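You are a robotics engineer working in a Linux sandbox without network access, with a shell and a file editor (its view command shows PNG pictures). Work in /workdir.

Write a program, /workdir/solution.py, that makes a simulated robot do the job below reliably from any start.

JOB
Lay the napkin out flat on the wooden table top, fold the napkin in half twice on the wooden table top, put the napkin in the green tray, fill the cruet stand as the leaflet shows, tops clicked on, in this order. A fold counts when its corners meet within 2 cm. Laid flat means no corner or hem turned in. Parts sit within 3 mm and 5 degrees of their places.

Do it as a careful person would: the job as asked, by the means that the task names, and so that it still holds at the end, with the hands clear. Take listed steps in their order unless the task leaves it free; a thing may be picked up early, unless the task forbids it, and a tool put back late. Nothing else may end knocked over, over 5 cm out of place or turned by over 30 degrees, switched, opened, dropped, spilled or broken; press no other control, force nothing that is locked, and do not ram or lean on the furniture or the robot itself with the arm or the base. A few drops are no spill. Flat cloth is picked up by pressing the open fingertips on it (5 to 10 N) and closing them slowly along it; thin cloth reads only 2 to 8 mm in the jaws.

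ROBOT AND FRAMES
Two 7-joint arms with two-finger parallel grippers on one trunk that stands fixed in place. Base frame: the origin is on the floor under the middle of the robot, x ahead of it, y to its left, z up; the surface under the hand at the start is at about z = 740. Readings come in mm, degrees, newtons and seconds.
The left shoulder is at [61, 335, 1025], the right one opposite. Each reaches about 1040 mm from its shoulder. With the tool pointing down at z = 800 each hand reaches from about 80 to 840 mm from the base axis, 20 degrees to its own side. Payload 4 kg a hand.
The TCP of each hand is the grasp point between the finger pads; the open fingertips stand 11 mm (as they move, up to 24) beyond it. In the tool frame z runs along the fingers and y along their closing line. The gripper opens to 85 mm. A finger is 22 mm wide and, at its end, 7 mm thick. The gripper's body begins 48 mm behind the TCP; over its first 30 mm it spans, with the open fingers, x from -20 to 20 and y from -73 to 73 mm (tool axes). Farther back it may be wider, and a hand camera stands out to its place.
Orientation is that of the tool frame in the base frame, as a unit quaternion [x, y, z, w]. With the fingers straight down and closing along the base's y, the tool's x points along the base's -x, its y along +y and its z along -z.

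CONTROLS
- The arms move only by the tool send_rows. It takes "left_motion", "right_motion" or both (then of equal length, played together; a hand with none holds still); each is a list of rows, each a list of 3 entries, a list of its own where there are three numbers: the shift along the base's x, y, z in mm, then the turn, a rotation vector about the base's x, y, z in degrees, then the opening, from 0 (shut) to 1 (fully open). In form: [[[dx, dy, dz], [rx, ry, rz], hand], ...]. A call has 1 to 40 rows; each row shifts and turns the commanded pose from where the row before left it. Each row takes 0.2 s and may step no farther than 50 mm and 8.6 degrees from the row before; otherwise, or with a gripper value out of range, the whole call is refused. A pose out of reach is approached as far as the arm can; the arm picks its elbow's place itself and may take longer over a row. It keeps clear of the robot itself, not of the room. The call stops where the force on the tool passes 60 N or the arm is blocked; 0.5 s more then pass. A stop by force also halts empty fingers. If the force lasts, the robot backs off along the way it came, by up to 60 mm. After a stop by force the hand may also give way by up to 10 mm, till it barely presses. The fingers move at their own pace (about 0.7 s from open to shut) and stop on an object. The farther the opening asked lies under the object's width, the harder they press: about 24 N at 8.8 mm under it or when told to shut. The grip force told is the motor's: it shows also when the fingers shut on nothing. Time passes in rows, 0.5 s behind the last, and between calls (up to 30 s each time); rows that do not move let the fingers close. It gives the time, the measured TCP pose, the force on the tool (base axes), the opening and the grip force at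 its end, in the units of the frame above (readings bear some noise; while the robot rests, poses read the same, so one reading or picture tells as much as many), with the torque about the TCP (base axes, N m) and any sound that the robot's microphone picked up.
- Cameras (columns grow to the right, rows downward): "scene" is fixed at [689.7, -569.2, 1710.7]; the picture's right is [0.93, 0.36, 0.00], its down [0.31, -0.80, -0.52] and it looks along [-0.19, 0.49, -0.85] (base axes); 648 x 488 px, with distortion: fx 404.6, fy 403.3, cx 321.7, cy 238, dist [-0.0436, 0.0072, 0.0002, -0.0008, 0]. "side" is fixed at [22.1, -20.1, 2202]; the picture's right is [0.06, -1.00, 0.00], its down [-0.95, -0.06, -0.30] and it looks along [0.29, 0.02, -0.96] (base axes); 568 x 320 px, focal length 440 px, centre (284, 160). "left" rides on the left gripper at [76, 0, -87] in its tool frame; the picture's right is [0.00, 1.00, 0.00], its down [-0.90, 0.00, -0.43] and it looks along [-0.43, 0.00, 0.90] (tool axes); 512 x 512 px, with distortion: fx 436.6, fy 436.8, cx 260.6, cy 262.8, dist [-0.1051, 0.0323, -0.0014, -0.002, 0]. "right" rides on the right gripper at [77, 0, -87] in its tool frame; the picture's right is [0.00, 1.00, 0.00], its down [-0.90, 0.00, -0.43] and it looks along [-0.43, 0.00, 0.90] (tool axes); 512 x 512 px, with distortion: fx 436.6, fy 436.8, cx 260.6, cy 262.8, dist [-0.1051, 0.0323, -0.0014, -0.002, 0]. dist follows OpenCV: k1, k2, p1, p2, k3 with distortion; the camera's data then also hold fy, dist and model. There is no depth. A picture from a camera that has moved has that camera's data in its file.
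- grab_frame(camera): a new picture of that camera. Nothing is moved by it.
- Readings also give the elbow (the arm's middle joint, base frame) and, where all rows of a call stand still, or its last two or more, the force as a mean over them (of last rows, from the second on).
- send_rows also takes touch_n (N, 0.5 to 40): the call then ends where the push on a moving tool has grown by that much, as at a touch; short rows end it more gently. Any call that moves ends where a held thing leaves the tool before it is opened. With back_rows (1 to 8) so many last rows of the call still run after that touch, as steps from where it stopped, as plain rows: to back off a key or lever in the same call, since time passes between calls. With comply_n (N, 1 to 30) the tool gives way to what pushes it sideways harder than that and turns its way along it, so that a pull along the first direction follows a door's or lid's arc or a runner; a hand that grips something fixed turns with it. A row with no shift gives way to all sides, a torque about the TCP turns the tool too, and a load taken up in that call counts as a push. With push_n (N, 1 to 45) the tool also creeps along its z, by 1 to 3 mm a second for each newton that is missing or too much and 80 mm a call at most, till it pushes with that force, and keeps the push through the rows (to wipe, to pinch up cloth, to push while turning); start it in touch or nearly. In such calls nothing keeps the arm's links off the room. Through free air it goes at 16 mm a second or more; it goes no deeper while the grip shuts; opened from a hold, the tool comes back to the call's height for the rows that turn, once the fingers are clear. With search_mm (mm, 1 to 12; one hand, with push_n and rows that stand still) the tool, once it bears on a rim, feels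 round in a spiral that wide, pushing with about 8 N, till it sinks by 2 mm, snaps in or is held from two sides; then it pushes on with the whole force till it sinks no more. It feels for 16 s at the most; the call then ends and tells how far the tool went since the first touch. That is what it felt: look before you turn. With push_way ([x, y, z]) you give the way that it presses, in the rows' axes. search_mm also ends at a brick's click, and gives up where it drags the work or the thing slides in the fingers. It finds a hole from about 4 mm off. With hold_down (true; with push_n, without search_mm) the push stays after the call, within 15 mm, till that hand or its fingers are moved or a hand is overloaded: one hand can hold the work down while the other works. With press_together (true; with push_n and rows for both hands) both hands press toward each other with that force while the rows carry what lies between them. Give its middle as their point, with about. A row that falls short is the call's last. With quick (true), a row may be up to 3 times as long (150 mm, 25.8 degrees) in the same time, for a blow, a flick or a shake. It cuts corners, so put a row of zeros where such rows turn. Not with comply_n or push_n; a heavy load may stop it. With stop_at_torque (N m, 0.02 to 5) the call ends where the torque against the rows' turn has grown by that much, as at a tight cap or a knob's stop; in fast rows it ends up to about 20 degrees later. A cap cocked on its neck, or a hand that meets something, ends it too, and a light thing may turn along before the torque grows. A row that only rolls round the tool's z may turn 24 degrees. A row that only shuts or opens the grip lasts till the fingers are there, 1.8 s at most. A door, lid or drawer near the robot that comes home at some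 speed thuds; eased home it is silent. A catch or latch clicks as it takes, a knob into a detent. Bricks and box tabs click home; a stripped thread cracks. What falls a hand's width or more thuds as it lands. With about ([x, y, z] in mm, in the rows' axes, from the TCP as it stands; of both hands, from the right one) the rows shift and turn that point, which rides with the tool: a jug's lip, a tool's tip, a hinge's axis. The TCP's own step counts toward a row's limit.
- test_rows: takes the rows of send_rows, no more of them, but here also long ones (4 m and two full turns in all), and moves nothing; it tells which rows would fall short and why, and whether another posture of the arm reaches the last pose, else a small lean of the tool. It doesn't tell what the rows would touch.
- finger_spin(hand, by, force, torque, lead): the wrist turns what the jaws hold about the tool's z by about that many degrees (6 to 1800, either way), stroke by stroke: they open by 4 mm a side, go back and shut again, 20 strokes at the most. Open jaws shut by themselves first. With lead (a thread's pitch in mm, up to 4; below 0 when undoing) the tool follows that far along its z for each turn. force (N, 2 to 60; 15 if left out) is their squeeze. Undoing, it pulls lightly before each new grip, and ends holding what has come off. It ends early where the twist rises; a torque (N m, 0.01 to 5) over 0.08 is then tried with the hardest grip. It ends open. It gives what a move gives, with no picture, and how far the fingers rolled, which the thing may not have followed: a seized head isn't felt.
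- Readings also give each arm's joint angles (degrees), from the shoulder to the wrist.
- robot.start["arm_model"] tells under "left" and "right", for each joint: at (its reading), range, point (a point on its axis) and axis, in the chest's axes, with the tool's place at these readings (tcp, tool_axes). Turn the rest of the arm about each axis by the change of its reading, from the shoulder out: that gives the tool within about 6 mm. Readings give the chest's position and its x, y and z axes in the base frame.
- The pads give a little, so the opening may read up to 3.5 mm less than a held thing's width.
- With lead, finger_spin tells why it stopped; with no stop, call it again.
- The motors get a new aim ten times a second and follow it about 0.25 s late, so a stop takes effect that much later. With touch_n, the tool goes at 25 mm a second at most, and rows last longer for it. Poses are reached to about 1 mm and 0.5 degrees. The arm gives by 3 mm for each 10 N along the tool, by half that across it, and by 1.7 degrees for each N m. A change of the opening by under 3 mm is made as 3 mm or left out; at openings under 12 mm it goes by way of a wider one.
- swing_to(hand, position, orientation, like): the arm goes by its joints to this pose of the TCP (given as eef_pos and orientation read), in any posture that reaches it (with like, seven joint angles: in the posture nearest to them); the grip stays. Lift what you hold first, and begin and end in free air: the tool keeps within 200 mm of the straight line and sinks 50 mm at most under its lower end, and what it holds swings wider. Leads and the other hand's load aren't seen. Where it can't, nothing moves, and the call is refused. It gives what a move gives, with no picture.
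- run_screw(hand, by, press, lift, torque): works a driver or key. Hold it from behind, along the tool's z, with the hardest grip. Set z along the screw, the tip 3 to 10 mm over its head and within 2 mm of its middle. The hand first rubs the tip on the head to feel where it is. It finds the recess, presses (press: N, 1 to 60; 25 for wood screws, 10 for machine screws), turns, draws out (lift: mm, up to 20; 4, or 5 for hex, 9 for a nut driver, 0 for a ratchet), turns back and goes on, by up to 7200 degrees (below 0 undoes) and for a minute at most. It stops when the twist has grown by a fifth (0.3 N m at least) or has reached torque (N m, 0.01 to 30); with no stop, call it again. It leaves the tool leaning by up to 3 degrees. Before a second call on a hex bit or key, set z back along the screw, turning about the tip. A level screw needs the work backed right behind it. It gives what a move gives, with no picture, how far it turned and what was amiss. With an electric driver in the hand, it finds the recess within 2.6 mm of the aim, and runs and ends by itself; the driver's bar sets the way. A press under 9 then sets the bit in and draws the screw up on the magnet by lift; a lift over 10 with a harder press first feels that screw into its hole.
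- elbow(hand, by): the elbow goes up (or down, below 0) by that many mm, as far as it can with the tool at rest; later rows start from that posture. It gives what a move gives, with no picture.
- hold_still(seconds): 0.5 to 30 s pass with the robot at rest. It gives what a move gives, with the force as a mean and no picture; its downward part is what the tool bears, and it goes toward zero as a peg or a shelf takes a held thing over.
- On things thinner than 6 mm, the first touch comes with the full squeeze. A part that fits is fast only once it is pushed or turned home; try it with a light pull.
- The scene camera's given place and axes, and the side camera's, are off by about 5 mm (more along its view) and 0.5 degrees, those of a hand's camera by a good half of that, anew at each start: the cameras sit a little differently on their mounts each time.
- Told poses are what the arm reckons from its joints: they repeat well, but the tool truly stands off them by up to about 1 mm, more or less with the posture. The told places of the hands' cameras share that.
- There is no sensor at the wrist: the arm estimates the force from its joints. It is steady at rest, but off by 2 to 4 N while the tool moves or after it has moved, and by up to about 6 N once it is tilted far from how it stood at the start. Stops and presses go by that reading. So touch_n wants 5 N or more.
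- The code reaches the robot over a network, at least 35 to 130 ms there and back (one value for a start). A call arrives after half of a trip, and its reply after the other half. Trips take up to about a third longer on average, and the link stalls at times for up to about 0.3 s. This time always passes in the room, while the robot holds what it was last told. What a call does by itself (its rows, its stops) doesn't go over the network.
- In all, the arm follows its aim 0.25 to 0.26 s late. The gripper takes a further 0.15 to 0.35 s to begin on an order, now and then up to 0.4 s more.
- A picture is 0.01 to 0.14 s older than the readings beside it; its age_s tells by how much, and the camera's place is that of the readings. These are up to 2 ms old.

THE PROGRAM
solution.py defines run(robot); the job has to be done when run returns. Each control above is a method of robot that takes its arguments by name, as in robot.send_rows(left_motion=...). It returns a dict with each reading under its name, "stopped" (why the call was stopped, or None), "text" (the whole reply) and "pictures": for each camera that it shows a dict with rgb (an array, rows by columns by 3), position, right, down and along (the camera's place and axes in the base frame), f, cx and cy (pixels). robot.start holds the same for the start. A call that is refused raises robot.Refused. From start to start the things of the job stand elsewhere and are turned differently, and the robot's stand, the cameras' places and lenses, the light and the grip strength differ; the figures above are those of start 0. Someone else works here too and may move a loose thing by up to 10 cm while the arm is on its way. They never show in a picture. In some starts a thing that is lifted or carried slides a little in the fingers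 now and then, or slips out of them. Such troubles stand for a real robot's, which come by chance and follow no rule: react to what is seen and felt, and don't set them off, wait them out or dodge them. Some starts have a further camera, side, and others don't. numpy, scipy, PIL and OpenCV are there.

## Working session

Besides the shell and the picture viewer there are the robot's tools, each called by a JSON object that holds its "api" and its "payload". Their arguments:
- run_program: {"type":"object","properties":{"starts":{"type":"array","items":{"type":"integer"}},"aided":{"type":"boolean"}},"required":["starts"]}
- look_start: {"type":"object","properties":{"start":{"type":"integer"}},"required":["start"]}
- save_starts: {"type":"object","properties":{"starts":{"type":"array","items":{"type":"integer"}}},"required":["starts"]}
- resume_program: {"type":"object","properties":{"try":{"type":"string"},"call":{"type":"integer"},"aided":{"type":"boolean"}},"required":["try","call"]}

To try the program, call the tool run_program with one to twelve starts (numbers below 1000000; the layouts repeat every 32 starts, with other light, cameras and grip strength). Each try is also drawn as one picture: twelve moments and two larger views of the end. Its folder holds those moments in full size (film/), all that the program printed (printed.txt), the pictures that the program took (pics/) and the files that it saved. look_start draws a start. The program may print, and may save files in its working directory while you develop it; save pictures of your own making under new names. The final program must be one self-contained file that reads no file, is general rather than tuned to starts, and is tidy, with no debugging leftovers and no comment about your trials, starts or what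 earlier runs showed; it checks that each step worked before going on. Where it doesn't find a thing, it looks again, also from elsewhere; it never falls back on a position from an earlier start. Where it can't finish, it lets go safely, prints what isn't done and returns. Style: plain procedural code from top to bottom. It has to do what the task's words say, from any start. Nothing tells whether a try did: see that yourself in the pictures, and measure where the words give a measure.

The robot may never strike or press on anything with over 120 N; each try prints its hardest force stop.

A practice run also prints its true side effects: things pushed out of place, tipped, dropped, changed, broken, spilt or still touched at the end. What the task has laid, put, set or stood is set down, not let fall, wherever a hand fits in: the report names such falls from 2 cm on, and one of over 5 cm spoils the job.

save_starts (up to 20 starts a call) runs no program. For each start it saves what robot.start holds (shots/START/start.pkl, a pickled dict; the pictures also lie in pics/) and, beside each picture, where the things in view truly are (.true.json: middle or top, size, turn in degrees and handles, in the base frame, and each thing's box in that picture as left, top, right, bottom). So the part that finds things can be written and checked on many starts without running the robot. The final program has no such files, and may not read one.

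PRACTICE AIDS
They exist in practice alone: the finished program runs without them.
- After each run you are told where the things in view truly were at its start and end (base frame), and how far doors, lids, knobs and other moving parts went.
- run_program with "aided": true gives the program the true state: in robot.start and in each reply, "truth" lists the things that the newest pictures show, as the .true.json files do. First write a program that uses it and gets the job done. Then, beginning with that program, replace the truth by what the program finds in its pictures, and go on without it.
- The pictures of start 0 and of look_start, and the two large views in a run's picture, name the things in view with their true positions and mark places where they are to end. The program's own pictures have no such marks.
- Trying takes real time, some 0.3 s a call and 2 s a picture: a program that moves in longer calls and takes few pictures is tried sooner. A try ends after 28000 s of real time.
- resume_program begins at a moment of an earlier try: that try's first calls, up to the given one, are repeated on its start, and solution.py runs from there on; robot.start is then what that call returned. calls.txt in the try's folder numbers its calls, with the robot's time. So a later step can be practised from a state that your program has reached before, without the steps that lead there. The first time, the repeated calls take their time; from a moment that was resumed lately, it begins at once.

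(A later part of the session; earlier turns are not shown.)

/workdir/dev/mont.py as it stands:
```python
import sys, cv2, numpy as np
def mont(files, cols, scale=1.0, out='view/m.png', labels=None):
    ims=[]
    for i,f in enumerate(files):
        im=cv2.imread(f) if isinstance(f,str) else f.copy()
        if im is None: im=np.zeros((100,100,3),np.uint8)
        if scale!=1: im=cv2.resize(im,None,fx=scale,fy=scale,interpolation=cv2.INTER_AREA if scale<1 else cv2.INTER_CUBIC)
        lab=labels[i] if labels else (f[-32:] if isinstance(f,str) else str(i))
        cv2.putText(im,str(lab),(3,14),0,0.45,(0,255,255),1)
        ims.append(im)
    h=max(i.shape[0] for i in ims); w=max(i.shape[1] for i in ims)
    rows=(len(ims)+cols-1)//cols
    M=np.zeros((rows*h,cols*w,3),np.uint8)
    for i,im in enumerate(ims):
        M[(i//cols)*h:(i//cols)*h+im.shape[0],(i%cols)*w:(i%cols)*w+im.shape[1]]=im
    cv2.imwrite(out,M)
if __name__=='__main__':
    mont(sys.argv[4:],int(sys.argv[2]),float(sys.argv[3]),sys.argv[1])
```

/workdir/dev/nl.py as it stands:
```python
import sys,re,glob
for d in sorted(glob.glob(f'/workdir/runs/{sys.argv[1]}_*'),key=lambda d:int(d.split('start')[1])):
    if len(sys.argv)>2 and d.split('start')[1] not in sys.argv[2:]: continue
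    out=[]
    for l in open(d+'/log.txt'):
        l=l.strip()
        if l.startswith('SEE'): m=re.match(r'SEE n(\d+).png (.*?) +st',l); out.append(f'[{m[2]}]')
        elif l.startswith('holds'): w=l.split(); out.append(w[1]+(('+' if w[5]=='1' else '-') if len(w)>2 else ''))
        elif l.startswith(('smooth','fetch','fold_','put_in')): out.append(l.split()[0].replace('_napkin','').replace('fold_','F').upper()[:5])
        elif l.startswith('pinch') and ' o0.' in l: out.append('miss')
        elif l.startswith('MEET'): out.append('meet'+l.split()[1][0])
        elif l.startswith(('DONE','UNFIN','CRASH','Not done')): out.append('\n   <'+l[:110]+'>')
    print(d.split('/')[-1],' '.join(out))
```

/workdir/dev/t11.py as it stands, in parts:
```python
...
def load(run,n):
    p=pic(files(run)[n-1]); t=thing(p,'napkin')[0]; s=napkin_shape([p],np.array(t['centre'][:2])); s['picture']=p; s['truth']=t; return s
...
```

{"api": "run_program", "payload": {"starts": [480,482,484,485,487,492,494,496,497,498,504,507], "aided": true}}

```text
start 480: the program ran to its end; ended at 377 s after 219 calls; force stops 0; side effects: none; picture: runs/071_start480/film.png
truly, at the start (base frame, mm): napkin middle [419.0, 5.0, 757.0], its own corners [[390.0, 35.0, 741.0], [473.0, 78.0, 761.0], [559.0, 19.0, 741.0], [340.0, -84.0, 747.0]], 32% lying open; wooden table top top [635.0, -135.0, 740.0], turned -90.0 degrees; napkin tray top [421.0, 302.0, 745.0], turned -91.0 degrees; cruet stand middle [383.0, -164.0, 761.0], turned 135.0 degrees; oil cruet middle [570.0, -203.0, 802.0], turned -18.0 degrees; vinegar cruet middle [731.0, -324.0, 762.0], turned 91.0 degrees; cheese shaker middle [594.0, -105.0, 776.0], turned -71.0 degrees; chili shaker middle [527.0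, -275.0, 784.0], turned -90.0 degrees; pourer middle [403.0, -418.0, 750.0], turned -135.0 degrees; pourer middle [420.0, -472.0, 753.0], turned -115.0 degrees; shaker top middle [510.0, -357.0, 756.0], turned -90.0 degrees; shaker top middle [528.0, -486.0, 748.0], turned 5.0 degrees; green tray middle [421.0, 302.0, 751.0], turned -91.0 degrees; white serving board middle [475.0, -275.0, 744.0], turned -90.0 degrees; cruet leaflet middle [796.0, -44.0, 873.0], turned -90.0 degrees
truly, at the end (base frame, mm): napkin middle [410.0, 297.0, 748.0], its own corners [[485.0, 213.0, 747.0], [485.0, 213.0, 746.0], [459.0, 218.0, 749.0], [463.0, 215.0, 748.0]], 28% lying open; wooden table top top [635.0, -135.0, 740.0], turned -90.0 degrees; napkin tray top [421.0, 302.0, 745.0], turned -91.0 degrees; cruet stand middle [355.0, -589.0, 753.0], turned 136.0 degrees; oil cruet middle [611.0, -238.0, 802.0], turned -18.0 degrees; vinegar cruet middle [731.0, -324.0, 762.0], turned 91.0 degrees; cheese shaker middle [603.0, -325.0, 784.0], turned -71.0 degrees; chili shaker middle [527.0, -275.0, 784.0], turned -90.0 degrees; pourer middle [403.0, -418.0, 750.0], turned -135.0 degrees; pourer middle [420.0, -472.0, 753.0], turned -115.0 degrees; shaker top middle [510.0, -357.0, 756.0], turned -90.0 degrees; shaker top middle [528.0, -486.0, 748.0], turned 5.0 degrees; white serving board middle [475.0, -275.0, 744.0], turned -90.0 degrees; green tray middle [421.0, 302.0, 751.0], turned -91.0 degrees

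start 482: the program ran to its end; ended at 528 s after 332 calls; force stops 0; side effects: none; picture: runs/071_start482/film.png
truly, at the start (base frame, mm): napkin middle [413.0, -124.0, 754.0], its own corners [[389.0, -79.0, 741.0], [450.0, -66.0, 788.0], [554.0, -162.0, 741.0], [339.0, -196.0, 741.0]], 35% lying open; wooden table top top [585.0, -285.0, 740.0], turned -90.0 degrees; napkin tray top [332.0, 219.0, 745.0], turned -90.0 degrees; cruet stand middle [308.0, -381.0, 761.0], turned 27.0 degrees; oil cruet middle [474.0, -260.0, 794.0], turned 125.0 degrees; vinegar cruet middle [566.0, -471.0, 802.0], turned -141.0 degrees; cheese shaker middle [482.0, -365.0, 784.0], turned 81.0 degrees; chili shaker middle [475.0, -497.0, 784.0], turned 147.0 degrees; pourer middle [262.0, -571.0, 753.0], turned -100.0 degrees; pourer middle [379.0, -608.0, 753.0], turned 142.0 degrees; shaker top middle [454.0, -619.0, 748.0], turned 133.0 degrees; shaker top middle [585.0, -614.0, 748.0], turned -24.0 degrees; white serving board middle [425.0, -425.0, 744.0], turned -90.0 degrees; cruet leaflet middle [756.0, -264.0, 873.0], turned -93.0 degrees; green tray middle [332.0, 219.0, 751.0], turned -90.0 degrees
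truly, at the end (base frame, mm): napkin middle [308.0, 214.0, 749.0], its own corners [[351.0, 120.0, 747.0], [355.0, 116.0, 746.0], [373.0, 145.0, 759.0], [348.0, 123.0, 758.0]], 26% lying open; wooden table top top [585.0, -285.0, 740.0], turned -90.0 degrees; napkin tray top [332.0, 219.0, 745.0], turned -90.0 degrees; cruet stand middle [305.0, -718.0, 753.0], turned 28.0 degrees; oil cruet middle [552.0, -390.0, 802.0], turned 118.0 degrees; vinegar cruet middle [558.0, -469.0, 802.0], turned -139.0 degrees; cheese shaker middle [464.0, -393.0, 784.0], turned 82.0 degrees; chili shaker middle [468.0, -498.0, 784.0], turned 148.0 degrees; pourer middle [262.0, -571.0, 753.0], turned -100.0 degrees; pourer middle [379.0, -608.0, 753.0], turned 142.0 degrees; shaker top middle [454.0, -619.0, 748.0], turned 133.0 degrees; shaker top middle [585.0, -614.0, 748.0], turned -24.0 degrees; white serving board middle [416.0, -427.0, 744.0], turned -88.0 degrees; cruet leaflet middle [756.0, -264.0, 873.0], turned -93.0 degrees; green tray middle [332.0, 219.0, 751.0], turned -90.0 degrees

start 484: the program ran to its end; ended at 373 s after 197 calls; force stops 0; side effects: none; picture: runs/071_start484/film.png
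truly, at the start (base frame, mm): napkin middle [461.0, 6.0, 759.0], its own corners [[442.0, 42.0, 741.0], [492.0, 87.0, 749.0], [534.0, 57.0, 752.0], [380.0, -91.0, 741.0]], 28% lying open; wooden table top top [585.0, -135.0, 740.0], turned -90.0 degrees; napkin tray top [374.0, 308.0, 745.0], turned -91.0 degrees; cruet stand middle [350.0, -235.0, 761.0], turned -90.0 degrees; oil cruet middle [543.0, -231.0, 802.0], turned -113.0 degrees; vinegar cruet middle [464.0, -435.0, 794.0], turned -96.0 degrees; cheese shaker middle [564.0, -88.0, 763.0], turned -172.0 degrees; chili shaker middle [588.0, -306.0, 784.0], turned -71.0 degrees; pourer middle [407.0, -402.0, 753.0], turned 77.0 degrees; pourer middle [324.0, -417.0, 753.0], turned 16.0 degrees; shaker top middle [460.0, -357.0, 756.0], turned -90.0 degrees; shaker top middle [534.0, -418.0, 748.0], turned -119.0 degrees; white serving board middle [425.0, -275.0, 744.0], turned -90.0 degrees; green tray middle [374.0, 308.0, 751.0], turned -91.0 degrees; cruet leaflet middle [756.0, -91.0, 873.0], turned -89.0 degrees
truly, at the end (base frame, mm): napkin middle [373.0, 301.0, 748.0], its own corners [[437.0, 214.0, 747.0], [436.0, 215.0, 746.0], [452.0, 237.0, 746.0], [441.0, 220.0, 747.0]], 26% lying open; wooden table top top [585.0, -135.0, 740.0], turned -90.0 degrees; napkin tray top [374.0, 308.0, 745.0], turned -91.0 degrees; cruet stand middle [376.0, -541.0, 753.0], turned -90.0 degrees; oil cruet middle [543.0, -231.0, 802.0], turned -113.0 degrees; vinegar cruet middle [464.0, -435.0, 794.0], turned -96.0 degrees; cheese shaker middle [472.0, -271.0, 771.0], turned -127.0 degrees; chili shaker middle [588.0, -306.0, 784.0], turned -71.0 degrees; pourer middle [407.0, -402.0, 753.0], turned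 77.0 degrees; pourer middle [324.0, -417.0, 753.0], turned 16.0 degrees; shaker top middle [461.0, -358.0, 756.0], turned -90.0 degrees; shaker top middle [534.0, -418.0, 748.0], turned -119.0 degrees; white serving board middle [425.0, -276.0, 744.0], turned -90.0 degrees; green tray middle [374.0, 308.0, 751.0], turned -91.0 degrees

start 485: the program ran to its end; ended at 388 s after 225 calls; force stops 0; side effects: none; picture: runs/071_start485/film.png
truly, at the start (base frame, mm): napkin middle [451.0, -32.0, 756.0], its own corners [[417.0, 0.0, 741.0], [484.0, 47.0, 741.0], [613.0, -37.0, 741.0], [382.0, -131.0, 741.0]], 37% lying open; wooden table top top [635.0, -185.0, 740.0], turned -90.0 degrees; napkin tray top [379.0, 282.0, 745.0], turned -93.0 degrees; cruet stand middle [365.0, -217.0, 761.0], turned -118.0 degrees; oil cruet middle [599.0, -292.0, 802.0], turned -167.0 degrees; vinegar cruet middle [745.0, -431.0, 794.0], turned 124.0 degrees; cheese shaker middle [586.0, -149.0, 776.0], turned 121.0 degrees; chili shaker middle [550.0, -526.0, 776.0], turned -70.0 degrees; pourer middle [488.0, -487.0, 753.0], turned 5.0 degrees; pourer middle [460.0, -543.0, 753.0], turned 3.0 degrees; shaker top middle [497.0, -386.0, 756.0], turned -114.0 degrees; shaker top middle [587.0, -377.0, 756.0], turned -100.0 degrees; white serving board middle [475.0, -325.0, 744.0], turned -90.0 degrees; green tray middle [379.0, 282.0, 751.0], turned -93.0 degrees; cruet leaflet middle [784.0, -156.0, 873.0], turned -87.0 degrees
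truly, at the end (base frame, mm): napkin middle [363.0, 274.0, 749.0], its own corners [[417.0, 178.0, 747.0], [421.0, 186.0, 746.0], [423.0, 199.0, 752.0], [420.0, 190.0, 748.0]], 26% lying open; wooden table top top [635.0, -185.0, 740.0], turned -90.0 degrees; napkin tray top [379.0, 282.0, 745.0], turned -93.0 degrees; cruet stand middle [355.0, -632.0, 753.0], turned -118.0 degrees; oil cruet middle [599.0, -292.0, 802.0], turned -167.0 degrees; vinegar cruet middle [745.0, -431.0, 794.0], turned 124.0 degrees; cheese shaker middle [509.0, -287.0, 784.0], turned 120.0 degrees; chili shaker middle [550.0, -526.0, 776.0], turned -70.0 degrees; pourer middle [488.0, -487.0, 753.0], turned 5.0 degrees; pourer middle [460.0, -543.0, 753.0], turned 3.0 degrees; shaker top middle [497.0, -386.0, 756.0], turned -114.0 degrees; shaker top middle [587.0, -377.0, 756.0], turned -100.0 degrees; white serving board middle [475.0, -325.0, 744.0], turned -90.0 degrees; green tray middle [379.0, 282.0, 751.0], turned -93.0 degrees

start 487: the program ran to its end; ended at 304 s after 169 calls; force stops 0; side effects: none; picture: runs/071_start487/film.png
truly, at the start (base frame, mm): napkin middle [595.0, -165.0, 755.0], its own corners [[556.0, -138.0, 741.0], [596.0, -73.0, 744.0], [733.0, -154.0, 741.0], [512.0, -264.0, 741.0]], 36% lying open; wooden table top top [735.0, -335.0, 740.0], turned -90.0 degrees; napkin tray top [493.0, 130.0, 745.0], turned -94.0 degrees; cruet stand middle [444.0, -418.0, 761.0], turned 35.0 degrees; oil cruet middle [724.0, -279.0, 794.0], turned -40.0 degrees; vinegar cruet middle [682.0, -620.0, 794.0], turned 0.0 degrees; cheese shaker middle [652.0, -395.0, 784.0], turned 177.0 degrees; chili shaker middle [627.0,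 -475.0, 784.0], turned -90.0 degrees; pourer middle [568.0, -708.0, 753.0], turned -178.0 degrees; pourer middle [491.0, -634.0, 753.0], turned -155.0 degrees; shaker top middle [610.0, -557.0, 756.0], turned -90.0 degrees; shaker top middle [824.0, -559.0, 748.0], turned -24.0 degrees; green tray middle [493.0, 130.0, 751.0], turned -94.0 degrees; white serving board middle [575.0, -475.0, 744.0], turned -90.0 degrees
truly, at the end (base frame, mm): napkin middle [486.0, 125.0, 748.0], its own corners [[545.0, 34.0, 749.0], [545.0, 34.0, 746.0], [555.0, 54.0, 750.0], [542.0, 37.0, 749.0]], 26% lying open; wooden table top top [735.0, -335.0, 740.0], turned -90.0 degrees; napkin tray top [493.0, 130.0, 745.0], turned -94.0 degrees; cruet stand middle [462.0, -470.0, 761.0], turned 35.0 degrees; oil cruet middle [559.0, -514.0, 802.0], turned -56.0 degrees; vinegar cruet middle [682.0, -620.0, 794.0], turned 0.0 degrees; cheese shaker middle [652.0, -395.0, 784.0], turned 177.0 degrees; chili shaker middle [627.0, -475.0, 784.0], turned -90.0 degrees; pourer middle [568.0, -708.0, 753.0], turned -178.0 degrees; pourer middle [491.0, -634.0, 753.0], turned -155.0 degrees; shaker top middle [610.0, -557.0, 756.0], turned -90.0 degrees; shaker top middle [824.0, -559.0, 748.0], turned -24.0 degrees; white serving board middle [575.0, -475.0, 744.0], turned -90.0 degrees; green tray middle [493.0, 130.0, 751.0], turned -94.0 degrees

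start 492: the program ran to its end; ended at 541 s after 334 calls; force stops 0; side effects: none; picture: runs/071_start492/film.png
truly, at the start (base frame, mm): napkin middle [481.0, -7.0, 756.0], its own corners [[465.0, 27.0, 741.0], [510.0, 72.0, 750.0], [627.0, -11.0, 746.0], [418.0, -89.0, 741.0]], 32% lying open; wooden table top top [685.0, -135.0, 740.0], turned -90.0 degrees; napkin tray top [417.0, 305.0, 745.0], turned -96.0 degrees; cruet stand middle [406.0, -177.0, 761.0], turned -78.0 degrees; oil cruet middle [662.0, -184.0, 802.0], turned 77.0 degrees; vinegar cruet middle [660.0, -275.0, 802.0], turned -90.0 degrees; cheese shaker middle [573.0, -110.0, 776.0], turned -15.0 degrees; chili shaker middle [786.0, -353.0, 776.0], turned 8.0 degrees; pourer middle [385.0, -376.0, 761.0], turned -21.0 degrees; pourer middle [509.0, -345.0, 761.0], turned 150.0 degrees; shaker top middle [560.0, -357.0, 756.0], turned -90.0 degrees; shaker top middle [629.0, -442.0, 748.0], turned 48.0 degrees; green tray middle [417.0, 305.0, 751.0], turned -96.0 degrees; white serving board middle [525.0, -275.0, 744.0], turned -90.0 degrees; cruet leaflet middle [812.0, -60.0, 873.0], turned -90.0 degrees
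truly, at the end (base frame, mm): napkin middle [458.0, -50.0, 742.0], its own corners [[291.0, 96.0, 741.0], [606.0, 118.0, 741.0], [621.0, -193.0, 751.0], [317.0, -200.0, 741.0]], 98% lying open; wooden table top top [685.0, -135.0, 740.0], turned -90.0 degrees; napkin tray top [417.0, 305.0, 745.0], turned -96.0 degrees; cruet stand middle [460.0, -495.0, 753.0], turned -78.0 degrees; oil cruet middle [580.0, -265.0, 802.0], turned 77.0 degrees; vinegar cruet middle [659.0, -300.0, 802.0], turned -89.0 degrees; cheese shaker middle [401.0, -249.0, 784.0], turned -17.0 degrees; chili shaker middle [786.0, -353.0, 776.0], turned 8.0 degrees; pourer middle [383.0, -403.0, 761.0], turned -21.0 degrees; pourer middle [508.0, -372.0, 761.0], turned 150.0 degrees; shaker top middle [559.0, -383.0, 756.0], turned -90.0 degrees; shaker top middle [629.0, -442.0, 748.0], turned 48.0 degrees; white serving board middle [524.0, -302.0, 744.0], turned -90.0 degrees

start 494: the program ran to its end; ended at 307 s after 187 calls; force stops 0; side effects: none; picture: runs/071_start494/film.png
truly, at the start (base frame, mm): napkin middle [450.0, -52.0, 754.0], its own corners [[423.0, -4.0, 740.0], [487.0, 33.0, 748.0], [611.0, -68.0, 741.0], [363.0, -135.0, 741.0]], 38% lying open; wooden table top top [635.0, -235.0, 740.0], turned -90.0 degrees; napkin tray top [385.0, 245.0, 745.0], turned -107.0 degrees; cruet stand middle [350.0, -339.0, 761.0], turned 119.0 degrees; oil cruet middle [536.0, -299.0, 802.0], turned -180.0 degrees; vinegar cruet middle [707.0, -406.0, 794.0], turned -107.0 degrees; cheese shaker middle [507.0, -202.0, 776.0], turned 76.0 degrees; chili shaker middle [604.0, -390.0, 784.0], turned -15.0 degrees; pourer middle [365.0, -456.0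, 761.0], turned 71.0 degrees; pourer middle [405.0, -559.0, 753.0], turned -81.0 degrees; shaker top middle [510.0, -457.0, 756.0], turned -90.0 degrees; shaker top middle [593.0, -544.0, 748.0], turned 58.0 degrees; white serving board middle [475.0, -375.0, 744.0], turned -90.0 degrees; green tray middle [385.0, 245.0, 751.0], turned -107.0 degrees
truly, at the end (base frame, mm): napkin middle [390.0, 245.0, 750.0], its own corners [[454.0, 147.0, 751.0], [455.0, 148.0, 746.0], [453.0, 176.0, 748.0], [366.0, 217.0, 747.0]], 27% lying open; wooden table top top [635.0, -235.0, 740.0], turned -90.0 degrees; napkin tray top [385.0, 245.0, 745.0], turned -107.0 degrees; cruet stand middle [355.0, -689.0, 753.0], turned 119.0 degrees; oil cruet middle [532.0, -334.0, 802.0], turned -179.0 degrees; vinegar cruet middle [707.0, -406.0, 794.0], turned -107.0 degrees; cheese shaker middle [436.0, -432.0, 784.0], turned 73.0 degrees; chili shaker middle [604.0, -390.0, 784.0], turned -15.0 degrees; pourer middle [363.0, -455.0, 761.0], turned 160.0 degrees; pourer middle [405.0, -559.0, 753.0], turned -81.0 degrees; shaker top middle [510.0, -457.0, 756.0], turned -90.0 degrees; shaker top middle [593.0, -544.0, 748.0], turned 58.0 degrees; white serving board middle [475.0, -375.0, 744.0], turned -90.0 degrees; green tray middle [385.0, 245.0, 751.0], turned -107.0 degrees

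start 496: the program ran to its end; ended at 370 s after 248 calls; force stops 0; side effects: none; picture: runs/071_start496/film.png
truly, at the start (base frame, mm): napkin middle [522.0, -86.0, 760.0], its own corners [[479.0, -62.0, 740.0], [530.0, -3.0, 747.0], [674.0, -57.0, 741.0], [446.0, -188.0, 772.0]], 37% lying open; wooden table top top [685.0, -185.0, 740.0], turned -90.0 degrees; napkin tray top [420.0, 278.0, 745.0], turned -91.0 degrees; cruet stand middle [500.0, -180.0, 759.0], turned 71.0 degrees; oil cruet middle [672.0, -271.0, 802.0], turned 152.0 degrees; vinegar cruet middle [811.0, -365.0, 794.0], turned 76.0 degrees; cheese shaker middle [667.0, -162.0, 776.0], turned 168.0 degrees; chili shaker middle [767.0, -442.0, 776.0], turned -91.0 degrees; pourer middle [452.0, -500.0, 753.0], turned -141.0 degrees; pourer middle [505.0, -428.0, 761.0], turned 109.0 degrees; shaker top middle [560.0, -407.0, 756.0], turned -90.0 degrees; shaker top middle [634.0, -509.0, 748.0], turned 158.0 degrees; green tray middle [420.0, 278.0, 751.0], turned -91.0 degrees; white serving board middle [525.0, -325.0, 744.0], turned -90.0 degrees; cruet leaflet middle [815.0, -85.0, 873.0], turned -90.0 degrees
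truly, at the end (base frame, mm): napkin middle [400.0, 276.0, 749.0], its own corners [[461.0, 185.0, 747.0], [466.0, 183.0, 746.0], [461.0, 194.0, 751.0], [358.0, 307.0, 748.0]], 26% lying open; wooden table top top [685.0, -185.0, 740.0], turned -90.0 degrees; napkin tray top [420.0, 278.0, 745.0], turned -91.0 degrees; cruet stand middle [435.0, -321.0, 761.0], turned 70.0 degrees; oil cruet middle [653.0, -288.0, 802.0], turned 152.0 degrees; vinegar cruet middle [811.0, -365.0, 794.0], turned 76.0 degrees; cheese shaker middle [573.0, -319.0, 784.0], turned 168.0 degrees; chili shaker middle [767.0, -442.0, 776.0], turned -91.0 degrees; pourer middle [452.0, -500.0, 753.0], turned -141.0 degrees; pourer middle [505.0, -428.0, 761.0], turned 109.0 degrees; shaker top middle [560.0, -407.0, 756.0], turned -90.0 degrees; shaker top middle [634.0, -509.0, 748.0], turned 158.0 degrees; white serving board middle [525.0, -325.0, 744.0], turned -90.0 degrees; green tray middle [420.0, 278.0, 751.0], turned -91.0 degrees

start 497: the program ran to its end; ended at 219 s after 141 calls; force stops 0; side effects: none; picture: runs/071_start497/film.png
truly, at the start (base frame, mm): napkin middle [438.0, -137.0, 754.0], its own corners [[405.0, -104.0, 741.0], [432.0, -39.0, 750.0], [559.0, -101.0, 741.0], [364.0, -230.0, 741.0]], 34% lying open; wooden table top top [585.0, -285.0, 740.0], turned -90.0 degrees; napkin tray top [348.0, 164.0, 745.0], turned -93.0 degrees; cruet stand middle [347.0, -292.0, 760.0], turned 63.0 degrees; oil cruet middle [549.0, -237.0, 762.0], turned -2.0 degrees; vinegar cruet middle [673.0, -580.0, 794.0], turned -160.0 degrees; cheese shaker middle [477.0, -345.0, 784.0], turned -90.0 degrees; chili shaker middle [525.0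, -594.0, 762.0], turned 1.0 degrees; pourer middle [287.0, -427.0, 761.0], turned 86.0 degrees; pourer middle [395.0, -447.0, 761.0], turned 38.0 degrees; shaker top middle [447.0, -461.0, 756.0], turned 10.0 degrees; shaker top middle [652.0, -462.0, 748.0], turned 172.0 degrees; white serving board middle [425.0, -425.0, 744.0], turned -90.0 degrees; cruet leaflet middle [754.0, -182.0, 873.0], turned -84.0 degrees; green tray middle [348.0, 164.0, 751.0], turned -93.0 degrees
truly, at the end (base frame, mm): napkin middle [452.0, -74.0, 742.0], its own corners [[299.0, -151.0, 742.0], [298.0, -152.0, 741.0], [615.0, -135.0, 741.0], [611.0, -135.0, 742.0]], 48% lying open; wooden table top top [585.0, -285.0, 740.0], turned -90.0 degrees; napkin tray top [348.0, 164.0, 745.0], turned -93.0 degrees; cruet stand middle [350.0, -644.0, 753.0], turned 62.0 degrees; oil cruet middle [538.0, -431.0, 771.0], turned -2.0 degrees; vinegar cruet middle [673.0, -580.0, 794.0], turned -160.0 degrees; cheese shaker middle [467.0, -390.0, 784.0], turned -92.0 degrees; chili shaker middle [525.0, -594.0, 762.0], turned 1.0 degrees; pourer middle [285.0, -428.0, 761.0], turned 86.0 degrees; pourer middle [393.0, -450.0, 761.0], turned 38.0 degrees; shaker top middle [445.0, -463.0, 756.0], turned 10.0 degrees; shaker top middle [652.0, -462.0, 748.0], turned 172.0 degrees; cruet leaflet middle [754.0, -182.0, 873.0], turned -84.0 degrees; green tray middle [348.0, 164.0, 751.0], turned -93.0 degrees

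start 498: the program ran to its end; ended at 476 s after 292 calls; force stops 0; side effects: none; picture: runs/071_start498/film.png
truly, at the start (base frame, mm): napkin middle [423.0, -193.0, 756.0], its own corners [[383.0, -160.0, 741.0], [436.0, -98.0, 741.0], [584.0, -180.0, 741.0], [353.0, -293.0, 772.0]], 38% lying open; wooden table top top [585.0, -285.0, 740.0], turned -90.0 degrees; napkin tray top [340.0, 204.0, 745.0], turned -102.0 degrees; cruet stand middle [342.0, -322.0, 761.0], turned -55.0 degrees; oil cruet middle [551.0, -329.0, 802.0], turned 160.0 degrees; vinegar cruet middle [466.0, -624.0, 794.0], turned -141.0 degrees; cheese shaker middle [477.0, -345.0, 784.0], turned -90.0 degrees; chili shaker middle [570.0, -594.0, 776.0], turned 130.0 degrees; pourer middle [315.0, -594.0, 750.0], turned 62.0 degrees; pourer middle [393.0, -604.0, 753.0], turned 124.0 degrees; shaker top middle [460.0, -507.0, 756.0], turned -90.0 degrees; shaker top middle [483.0, -431.0, 756.0], turned -94.0 degrees; white serving board middle [425.0, -425.0, 744.0], turned -90.0 degrees; green tray middle [340.0, 204.0, 751.0], turned -102.0 degrees; cruet leaflet middle [727.0, -244.0, 873.0], turned -91.0 degrees
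truly, at the end (base frame, mm): napkin middle [329.0, 209.0, 749.0], its own corners [[374.0, 119.0, 748.0], [384.0, 120.0, 751.0], [373.0, 117.0, 746.0], [376.0, 115.0, 747.0]], 25% lying open; wooden table top top [585.0, -285.0, 740.0], turned -90.0 degrees; napkin tray top [340.0, 204.0, 745.0], turned -102.0 degrees; cruet stand middle [329.0, -731.0, 753.0], turned -56.0 degrees; oil cruet middle [562.0, -387.0, 802.0], turned 160.0 degrees; vinegar cruet middle [466.0, -624.0, 794.0], turned -141.0 degrees; cheese shaker middle [393.0, -443.0, 784.0], turned -90.0 degrees; chili shaker middle [570.0, -594.0, 776.0], turned 130.0 degrees; pourer middle [315.0, -594.0, 750.0], turned 62.0 degrees; pourer middle [393.0, -604.0, 753.0], turned 124.0 degrees; shaker top middle [460.0, -507.0, 756.0], turned -90.0 degrees; shaker top middle [483.0, -431.0, 756.0], turned -94.0 degrees; white serving board middle [425.0, -425.0, 744.0], turned -90.0 degrees; cruet leaflet middle [727.0, -244.0, 873.0], turned -91.0 degrees; green tray middle [340.0, 204.0, 751.0], turned -102.0 degrees

start 504: the program ran to its end; ended at 407 s after 233 calls; force stops 0; side effects: none; picture: runs/071_start504/film.png
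truly, at the start (base frame, mm): napkin middle [596.0, -117.0, 756.0], its own corners [[558.0, -92.0, 741.0], [599.0, -32.0, 746.0], [746.0, -91.0, 741.0], [537.0, -216.0, 744.0]], 35% lying open; wooden table top top [735.0, -285.0, 740.0], turned -90.0 degrees; napkin tray top [472.0, 190.0, 745.0], turned -90.0 degrees; cruet stand middle [506.0, -365.0, 761.0], turned 7.0 degrees; oil cruet middle [610.0, -250.0, 794.0], turned -97.0 degrees; vinegar cruet middle [837.0, -447.0, 762.0], turned -84.0 degrees; cheese shaker middle [695.0, -326.0, 784.0], turned 150.0 degrees; chili shaker middle [631.0, -453.0, 784.0], turned -105.0 degrees; pourer middle [478.0, -596.0, 753.0], turned 24.0 degrees; pourer middle [413.0, -525.0, 761.0], turned -95.0 degrees; shaker top middle [610.0, -594.0, 748.0], turned -25.0 degrees; shaker top middle [718.0, -530.0, 756.0], turned -31.0 degrees; white serving board middle [575.0, -425.0, 744.0], turned -90.0 degrees; green tray middle [472.0, 190.0, 751.0], turned -90.0 degrees
truly, at the end (base frame, mm): napkin middle [471.0, 192.0, 749.0], its own corners [[554.0, 115.0, 746.0], [554.0, 116.0, 746.0], [557.0, 123.0, 751.0], [413.0, 225.0, 747.0]], 25% lying open; wooden table top top [735.0, -285.0, 740.0], turned -90.0 degrees; napkin tray top [472.0, 190.0, 745.0], turned -90.0 degrees; cruet stand middle [464.0, -420.0, 761.0], turned 6.0 degrees; oil cruet middle [553.0, -494.0, 802.0], turned -98.0 degrees; vinegar cruet middle [837.0, -447.0, 762.0], turned -84.0 degrees; cheese shaker middle [664.0, -389.0, 784.0], turned 149.0 degrees; chili shaker middle [631.0, -453.0, 784.0], turned -105.0 degrees; pourer middle [478.0, -596.0, 753.0], turned 24.0 degrees; pourer middle [416.0, -525.0, 761.0], turned -9.0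 degrees; shaker top middle [610.0, -594.0, 748.0], turned -25.0 degrees; shaker top middle [718.0, -530.0, 756.0], turned -31.0 degrees; white serving board middle [575.0, -425.0, 744.0], turned -90.0 degrees; green tray middle [472.0, 190.0, 751.0], turned -90.0 degrees

start 507: the program ran to its end; ended at 246 s after 162 calls; force stops 0; side effects: none; picture: runs/071_start507/film.png
truly, at the start (base frame, mm): napkin middle [443.0, -192.0, 757.0], its own corners [[410.0, -159.0, 741.0], [451.0, -103.0, 748.0], [506.0, -141.0, 743.0], [396.0, -275.0, 767.0]], 27% lying open; wooden table top top [585.0, -285.0, 740.0], turned -90.0 degrees; napkin tray top [353.0, 199.0, 745.0], turned -96.0 degrees; cruet stand middle [317.0, -294.0, 760.0], turned 47.0 degrees; oil cruet middle [544.0, -222.0, 794.0], turned 62.0 degrees; vinegar cruet middle [572.0, -618.0, 794.0], turned -53.0 degrees; cheese shaker middle [512.0, -343.0, 784.0], turned 93.0 degrees; chili shaker middle [477.0, -425.0, 784.0], turned -90.0 degrees; pourer middle [414.0, -592.0, 753.0], turned -125.0 degrees; pourer middle [299.0, -521.0, 761.0], turned 131.0 degrees; shaker top middle [460.0, -507.0, 756.0], turned -90.0 degrees; shaker top middle [569.0, -488.0, 756.0], turned 16.0 degrees; white serving board middle [425.0, -425.0, 744.0], turned -90.0 degrees; green tray middle [353.0, 199.0, 751.0], turned -96.0 degrees; cruet leaflet middle [736.0, -201.0, 873.0], turned -93.0 degrees
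truly, at the end (base frame, mm): napkin middle [438.0, -61.0, 742.0], its own corners [[279.0, -135.0, 741.0], [283.0, -135.0, 741.0], [599.0, -132.0, 741.0], [588.0, -133.0, 744.0]], 51% lying open; wooden table top top [585.0, -285.0, 740.0], turned -90.0 degrees; napkin tray top [353.0, 199.0, 745.0], turned -96.0 degrees; cruet stand middle [305.0, -676.0, 753.0], turned 45.0 degrees; oil cruet middle [562.0, -389.0, 802.0], turned 62.0 degrees; vinegar cruet middle [572.0, -618.0, 794.0], turned -53.0 degrees; cheese shaker middle [512.0, -343.0, 784.0], turned 92.0 degrees; chili shaker middle [477.0, -425.0, 784.0], turned -90.0 degrees; pourer middle [414.0, -592.0, 753.0], turned -125.0 degrees; pourer middle [299.0, -521.0, 761.0], turned 131.0 degrees; shaker top middle [460.0, -507.0, 756.0], turned -90.0 degrees; shaker top middle [569.0, -488.0, 756.0], turned 16.0 degrees; green tray middle [353.0, 199.0, 751.0], turned -96.0 degrees; cruet leaflet middle [736.0, -201.0, 873.0], turned -93.0 degrees; white serving board middle [425.0, -425.0, 744.0], turned -90.0 degrees
```

```bash
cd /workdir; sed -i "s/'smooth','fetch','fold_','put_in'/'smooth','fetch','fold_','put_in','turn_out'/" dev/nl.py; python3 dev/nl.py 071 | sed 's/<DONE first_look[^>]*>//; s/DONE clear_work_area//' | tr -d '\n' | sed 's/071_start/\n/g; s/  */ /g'
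```

```text
480 [0.32] [0.39] < t100 real 227> [0.39] CC+ [0.93] SMOOT [0.96] SMOOT [0.97] SMOOT [0.99] SMOOT FFIRS FSECO [0.26 gap 4] meetT [0.26 gap 4] [0.26 gap 4] PUT_I [0.28 gap 26] meetF <DONE do_napkin t377 real 1011>
482 [0.35] < t106 real 218> [0.35] Ca+ [0.84] SMOOT [0.92] TURN_ [0.94] SMOOT TURN_ [0.65] CC- [0.92] SMOOT [0.93] TURN_ [0.92] SMOOT [0.97] SMOOT SMOOT [0.97] FFIRS FSECO [0.27 gap 12] meetT [0.27 gap 12] [0.27 gap 43] PUT_I [0.26 gap 34] <UNFINISHED do_napkin the napkin could not be folded neatly and put in the tray>
484 [0.28] < t76 real 162> [0.28] CC+ [0.66] CC- [0.95] SMOOT [0.97] TURN_ SMOOT [0.99] SMOOT SMOOT FFIRS FSECO [0.27 gap 14] meetT [0.27 gap 14] [0.28 gap 33] PUT_I [0.26 gap 27] meetF <UNFINISHED do_napkin the napkin could not be folded neatly and put in the tray>
485 [0.37] < t67 real 138> [0.37] Ca+ [0.85] CC- [0.91] SMOOT [0.93] TURN_ SMOOT [0.95] TURN_ [0.96] SMOOT SMOOT FFIRS FSECO [0.26 gap 17] meetT [0.26 gap 17] [0.27 gap 30] PUT_I [0.26 gap 22] <UNFINISHED do_napkin the napkin could not be folded neatly and put in the tray>
487 [0.36] < t68 real 135> [0.36] CC+ [0.92] SMOOT [0.98] SMOOT SMOOT SMOOT FFIRS FSECO [0.26 gap 13] meetT [0.26 gap 13] [0.28 gap 22] PUT_I [0.26 gap 22] meetF <DONE do_napkin t304 real 859>
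492 [0.33] < t83 real 189> [0.33] CC+ [0.95] SMOOT [0.98] TURN_ [0.99] SMOOT [0.98] TURN_ [0.99] SMOOT [0.98] SMOOT [0.99] CC+ [0.95] SMOOT [0.96] TURN_ [0.97] SMOOT [0.98] TURN_ [0.97] SMOOT SMOOT [0.98] <UNFINISHED do_napkin time cap>
494 [0.38] < t78 real 163> [0.38] CC+ [0.97] SMOOT [0.98] SMOOT [0.98] SMOOT SMOOT FFIRS FSECO [0.26 gaps 4,6] meetT [0.26 gaps 4,6] [0.27 gaps 3,11] PUT_I [0.27 gaps 1,28] meetT <DONE do_napkin t307 real 841>
496 [0.37] [0.39] [0.38] [0.38] < t144 real 328> [0.43] CC+ [0.96] SMOOT [0.97] TURN_ SMOOT [0.98] SMOOT SMOOT FFIRS FSECO [0.26 gaps 6,9] meetT [0.26 gaps 6,9] [0.27 gaps 6,20] PUT_I [0.26 gaps 5,9] <UNFINISHED do_napkin the napkin could not be folded neatly and put in the tray>
497 [0.34] < t83 real 181> [0.34] CC+ [0.96] SMOOT [0.97] SMOOT [0.98] SMOOT SMOOT FFIRS <UNFINISHED do_napkin the napkin could not be folded neatly and put in the tray>
498 [0.38] [0.45] [0.45] [0.47] < t152 real 344> [0.49] CC- [0.49] CC+ [0.86] SMOOT [0.96] SMOOT [0.96] SMOOT [0.98] SMOOT FFIRS FSECO [0.26 gap 15] meetT [0.26 gap 15] [0.27 gap 15] PUT_I [0.25 gap 11] meetT <DONE do_napkin t476 real 1314>
504 [0.35] < t86 real 173> [0.35] CC+ [0.94] SMOOT TURN_ [0.89] SMOOT [0.89] TURN_ [0.88] CC+ [0.97] SMOOT SMOOT SMOOT SMOOT FFIRS FSECO [0.26 gaps 4,7] meetT [0.26 gaps 4,7] [0.26 gaps 4,6] PUT_I [0.25 gaps 1,8] meetF <UNFINISHED do_napkin the napkin could not be folded neatly and put in the tray>
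507 [0.27] < t66 real 142> [0.28] CC+ [0.8] CC- [0.96] SMOOT [0.98] SMOOT [0.99] SMOOT SMOOT FFIRS <UNFINISHED do_napkin the napkin could not be folded neatly and put in the tray>
```

```bash
cd /workdir; for s in 494 496 504 480 482 497 507; do echo == $s; sed -n '/^fold_first/,$p' runs/071_start$s/log.txt | grep -E 'PEEK|MEET|pinch|test|short|slide_p' | cut -c1-200 | head -9; done; python3 dev/mont.py view/a.png 4 0.75 $(for s in 494 496 504 480; do ls runs/071_start$s/x*taken*.png; done) $(for s in 494 496 504 480; do ls runs/071_start$s/x*strip*.png; done)
```

```text
== 494
  pinch 38 l yaw 0 lean 0 o2.0 r yaw 0 lean 0 o2.0
  PEEK strip x019 [[315, -94, 7], [318, -93, 1], [629, -92, 1], [628, -97, 2]] top 761.0 [2.0, 85.1]
  PEEK taken x020 [[318, -95, 7], [321, -94, 1], [594, -100, 23], [591, -100, 23]] top 864.0 [2.0, 1.5]
  MEET True 0.26 gaps 4,6 st6 [10, 11, 11] [[313, -95, 5], [317, -94, 1], [320, -99, 4], [358, 9, 2]]
slide_pressed   -54 85 c166 t269
  pinch 60 l yaw 13 lean 3 o3.5
  MEET True 0.27 gaps 1,28 st7 [6, 7, 8] [[454, 147, 11], [455, 148, 6], [453, 176, 8], [366, 217, 7]]
== 496
  pinch 38 l yaw 2 lean 0 o2.1 r yaw 2 lean 0 o2.1
  PEEK strip x030 [[334, -42, 2], [338, -38, 1], [653, -39, 1], [646, -43, 13]] top 761.0 [2.1, 85.3]
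  PEEK taken x031 [[336, -43, 2], [340, -38, 1], [621, -53, 31], [593, -49, 12]] top 862.0 [2.1, 1.6]
  MEET True 0.26 gaps 6,9 st4 [12, 13, 13] [[331, -43, 2], [334, -38, 1], [335, -51, 6], [430, 84, 2]]
slide_pressed   -71 85 c227 t332
  pinch 60 l yaw 26 lean 3 o2.9
== 504
  pinch 38 l yaw 1 lean 14 o2.0 r yaw 1 lean 0 o2.0
  PEEK strip x026 [[392, -136, 2], [395, -133, 1], [708, -136, 1], [703, -138, 1]] top 761.0 [2.0, 85.2]
  PEEK taken x027 [[395, -136, 2], [398, -133, 1], [675, -147, 35], [648, -144, 18]] top 865.0 [2.0, 2.0]
  MEET True 0.26 gaps 4,7 st4 [3, 3, 3] [[393, -136, 2], [397, -134, 1], [391, -143, 4], [499, 14, 6]]
slide_pressed   -70 85 c212 t370
  pinch 60 l yaw 25 lean 3 o4.0
  MEET False 0.25 gaps 1,8 st6 [10, 11, 11] [[554, 115, 6], [554, 116, 6], [557, 123, 11], [413, 225, 7]]
== 480
  pinch 38 l yaw 2 lean 0 o2.0 r yaw 2 lean 0 o2.0
  PEEK strip x023 [[315, -5, 2], [317, -1, 1], [633, 2, 1], [627, -7, 4]] top 761.0 [2.0, 85.1]
  PEEK taken x024 [[316, -5, 2], [319, -2, 1], [597, -15, 35], [596, -14, 30]] top 865.0 [2.0, 2.3]
  MEET True 0.26 gap 4 st3 [7, 7, 17] [[308, -5, 2], [311, -2, 1], [310, -6, 3], [308, -5, 2]]
slide_pressed   -71 85 c198 t338
  pinch 60 l yaw 30 lean 3 o2.3
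  MEET False 0.28 gap 26 st12 [4, 5, 5] [[485, 213, 7], [485, 213, 6], [459, 218, 9], [463, 215, 8]]
== 482
  pinch 38 l yaw 14 lean 0 o2.1 r yaw 14 lean 0 o2.1
  PEEK strip x040 [[303, -119, 1], [304, -115, 1], [619, -112, 1], [616, -120, 1]] top 761.0 [2.1, 85.2]
  PEEK taken x041 [[305, -120, 1], [306, -115, 1], [586, -130, 38], [586, -132, 37]] top 866.0 [2.1, 2.4]
  MEET True 0.27 gap 12 st5 [4, 5, 17] [[296, -121, 1], [296, -116, 1], [301, -127, 5], [297, -126, 6]]
slide_pressed   -74 85 c311 t489
  pinch 60 l yaw -0 lean 3 o2.4
== 497
  pinch 38 l yaw -5 lean 4 o2.0 r yaw -5 lean 0 o2.0
== 507
  pinch 38 l yaw 4 lean 0 o2.1 r yaw 4 lean 0 o2.1
    c154 t242 r[303.  -22.2 821.8] F[ 0.  2. -2.] o23.9   ['right hand out of reach, approached as far as the arm can: row 4 (row 4: the arm would meet the other arm; short by 23.0 mm and 0.'] [ 48.  
    test: right hand would fall short: row 1, 2, 3, 4, 5, 6, 7 (row 1: the arm would meet the other arm; short by 44.0 mm and 2.0 degrees; another posture of the arm reaches the la [ 58.  30.  10. 115
    test: right hand would fall short: row 1, 2, 3, 4, 5, 6, 7 (row 1: the arm would meet the other arm; short by 44.0 mm and 2.0 degrees; no clear posture reaches the last pose fr [ 58.  30.  10. 115
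    test: right hand would fall short: row 1, 2, 3, 4, 5, 6, 7 (row 1: the arm would meet the other arm; short by 44.0 mm and 2.0 degrees; no clear posture reaches the last pose fr [ 58.  30.  10. 115
    test: right hand would fall short: row 1, 2, 3, 4, 5, 6, 7 (row 1: the arm would meet the other arm; short by 44.0 mm and 2.0 degrees; no clear posture reaches the last pose fr [ 58.  30.  10. 115
    test: right hand would fall short: row 1, 2, 3, 4, 5, 6, 7 (row 1: the arm would meet the other arm; short by 45.0 mm and 3.0 degrees; no clear posture reaches the last pose fr [ 58.  30.  10. 115
```

View /workdir/view/a.png

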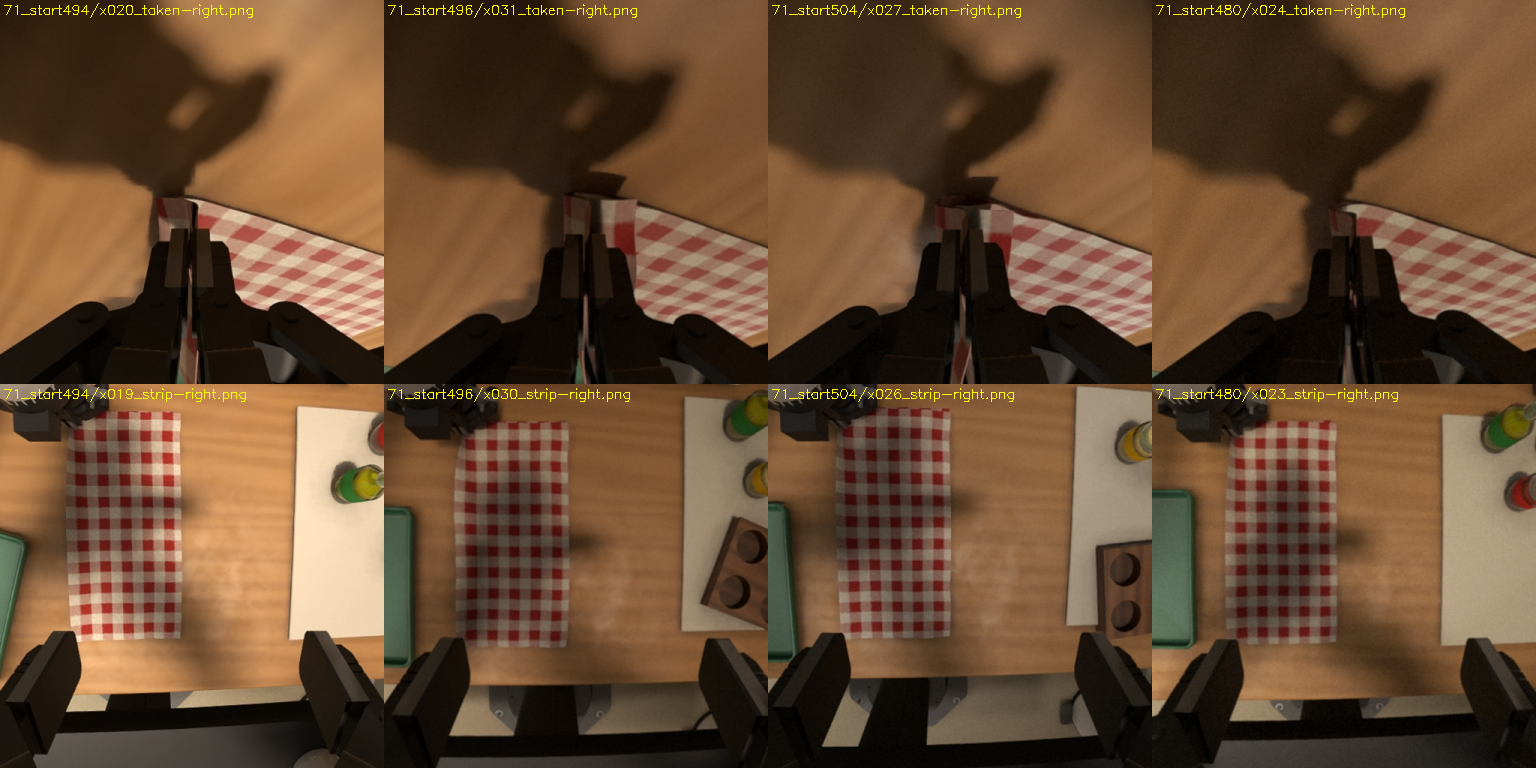

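```bash
cd /workdir; cat > dev/t28.py <<'E'
import sys,glob,json,re,numpy as np
np.set_printoptions(suppress=True,precision=0,linewidth=200)
for d in sorted(glob.glob(f'/workdir/runs/{sys.argv[1]}_*')):
  for f in sorted(glob.glob(d+'/x*taken*.json')):
    c=json.load(open(f)); T=[t for t in c['truth'] if t['name']=='napkin'][0]; C=np.array(T['own_corners']); A=np.array(c['axes']); tip=np.array(c['tcp'])+A[:,2]*24
    k=np.argsort(np.linalg.norm(C-tip,axis=1))[:2]
    print(d[-3:],'o',c['opening'],'tip',tip-[0,0,740],'z',A[:,2].round(2)*100,'corners in tool(tip)',*((C[i]-tip)@A for i in k), 'heights',C[k,2]-740)
E
python3 dev/t28.py 071; python3 dev/t28.py 063; for s in 494 496 480; do sed -n '/^fold_second/,/MEET/p' runs/071_start$s/log.txt | cut -c1-220 | grep -v PEEK; done; ls runs/071_start496/film
```

```text
480 o 2.3 tip [587.   3.  35.] z [-22.  36. -91.] corners in tool(tip) [19.  1. -4.] [19.  1. -9.] heights [30. 35.]
482 o 2.4 tip [ 577. -115.   34.] z [-21.  36. -91.] corners in tool(tip) [ 14.  -0. -11.] [ 16.   1. -11.] heights [38. 37.]
484 o 2.0 tip [579.  -4.  34.] z [-22.  36. -91.] corners in tool(tip) [19.  1. -1.] [20.  0. -3.] heights [27. 29.]
485 o 2.4 tip [585. -36.  33.] z [-22.  36. -91.] corners in tool(tip) [13. -0.  4.] [ 20.  -1. -12.] heights [24. 36.]
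487 o 2.3 tip [ 662. -184.   32.] z [-21.  36. -91.] corners in tool(tip) [20.  0. -6.] [ 22.   0. -10.] heights [29. 32.]
494 o 1.5 tip [587. -87.  34.] z [-21.  36. -91.] corners in tool(tip) [16.  3.  5.] [18.  1.  4.] heights [23. 23.]
496 o 1.6 tip [609. -33.  34.] z [-22.  37. -90.] corners in tool(tip) [23. -0. -7.] [15. 22. 18.] heights [31. 12.]
498 o 2.3 tip [ 540. -130.   33.] z [-21.  37. -91.] corners in tool(tip) [3. 1. 3.] [ 21.  -0. -11.] heights [29. 34.]
504 o 2.0 tip [ 663. -128.   33.] z [-22.  36. -91.] corners in tool(tip) [ 19.  -1. -11.] [11. 21. 11.] heights [35. 18.]
206 o 2.2 tip [587. -86.  34.] z [-22.  36. -91.] corners in tool(tip) [18.  0.  1.] [20. -0. -0.] heights [26. 26.]
208 o 2.4 tip [612. -34.  33.] z [-21.  37. -90.] corners in tool(tip) [21.  0. -4.] [ 18.   1. -10.] heights [28. 35.]
216 o 2.0 tip [ 662. -125.   34.] z [-21.  36. -91.] corners in tool(tip) [20.  0. -3.] [ 17.   1. -19.] heights [28. 44.]
fold_second  -0 c140 t207
    elbow [-34.  43. -76. 134.  46.  17.  97.] -> [-25.  30. -57. 134. -27.  14. 171.]
  SEE n021.png 0.26 gaps 4,6 st6 sides [160. 159. 159. 159.] z [5. 1. 4. 2.] top 759.0 mid [384. -12.]
  MEET True 0.26 gaps 4,6 st6 [10, 11, 11] [[313, -95, 5], [317, -94, 1], [320, -99, 4], [358, 9, 2]]
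fold_second  0 c200 t271
    elbow [-45.  49. -81. 133.  43.  25. 109.] -> [-38.  33. -61. 133. -15.  20. 168.]
    elbow [ 128.   37.   78.  138.  -48.   12. -106.] -> [ 123.   30.   65.  137.   16.    8. -171.]
  SEE n032.png 0.26 gaps 6,9 st4 sides [159. 158. 155. 159.] z [2. 1. 6. 2.] top 758.0 mid [407.  36.]
  MEET True 0.26 gaps 6,9 st4 [12, 13, 13] [[331, -43, 2], [334, -38, 1], [335, -51, 6], [430, 84, 2]]
fold_second  0 c172 t266
    elbow [-50.  38. -79. 135.  24.  26. 128.] -> [-42.  24. -59. 135. -19.  25. 173.]
  SEE n025.png 0.26 gap 4 st3 sides [158. 161. 156. 157.] z [2. 1. 3. 2.] top 754.0 mid [381.  79.]
  MEET True 0.26 gap 4 st3 [7, 7, 17] [[308, -5, 2], [311, -2, 1], [310, -6, 3], [308, -5, 2]]
00_0s.png
01_24s.png
02_43s.png
03_68s.png
04_89s.png
05_112s.png
06_136s.png
07_170s.png
08_212s.png
09_266s.png
10_316s.png
11_370s.png
```

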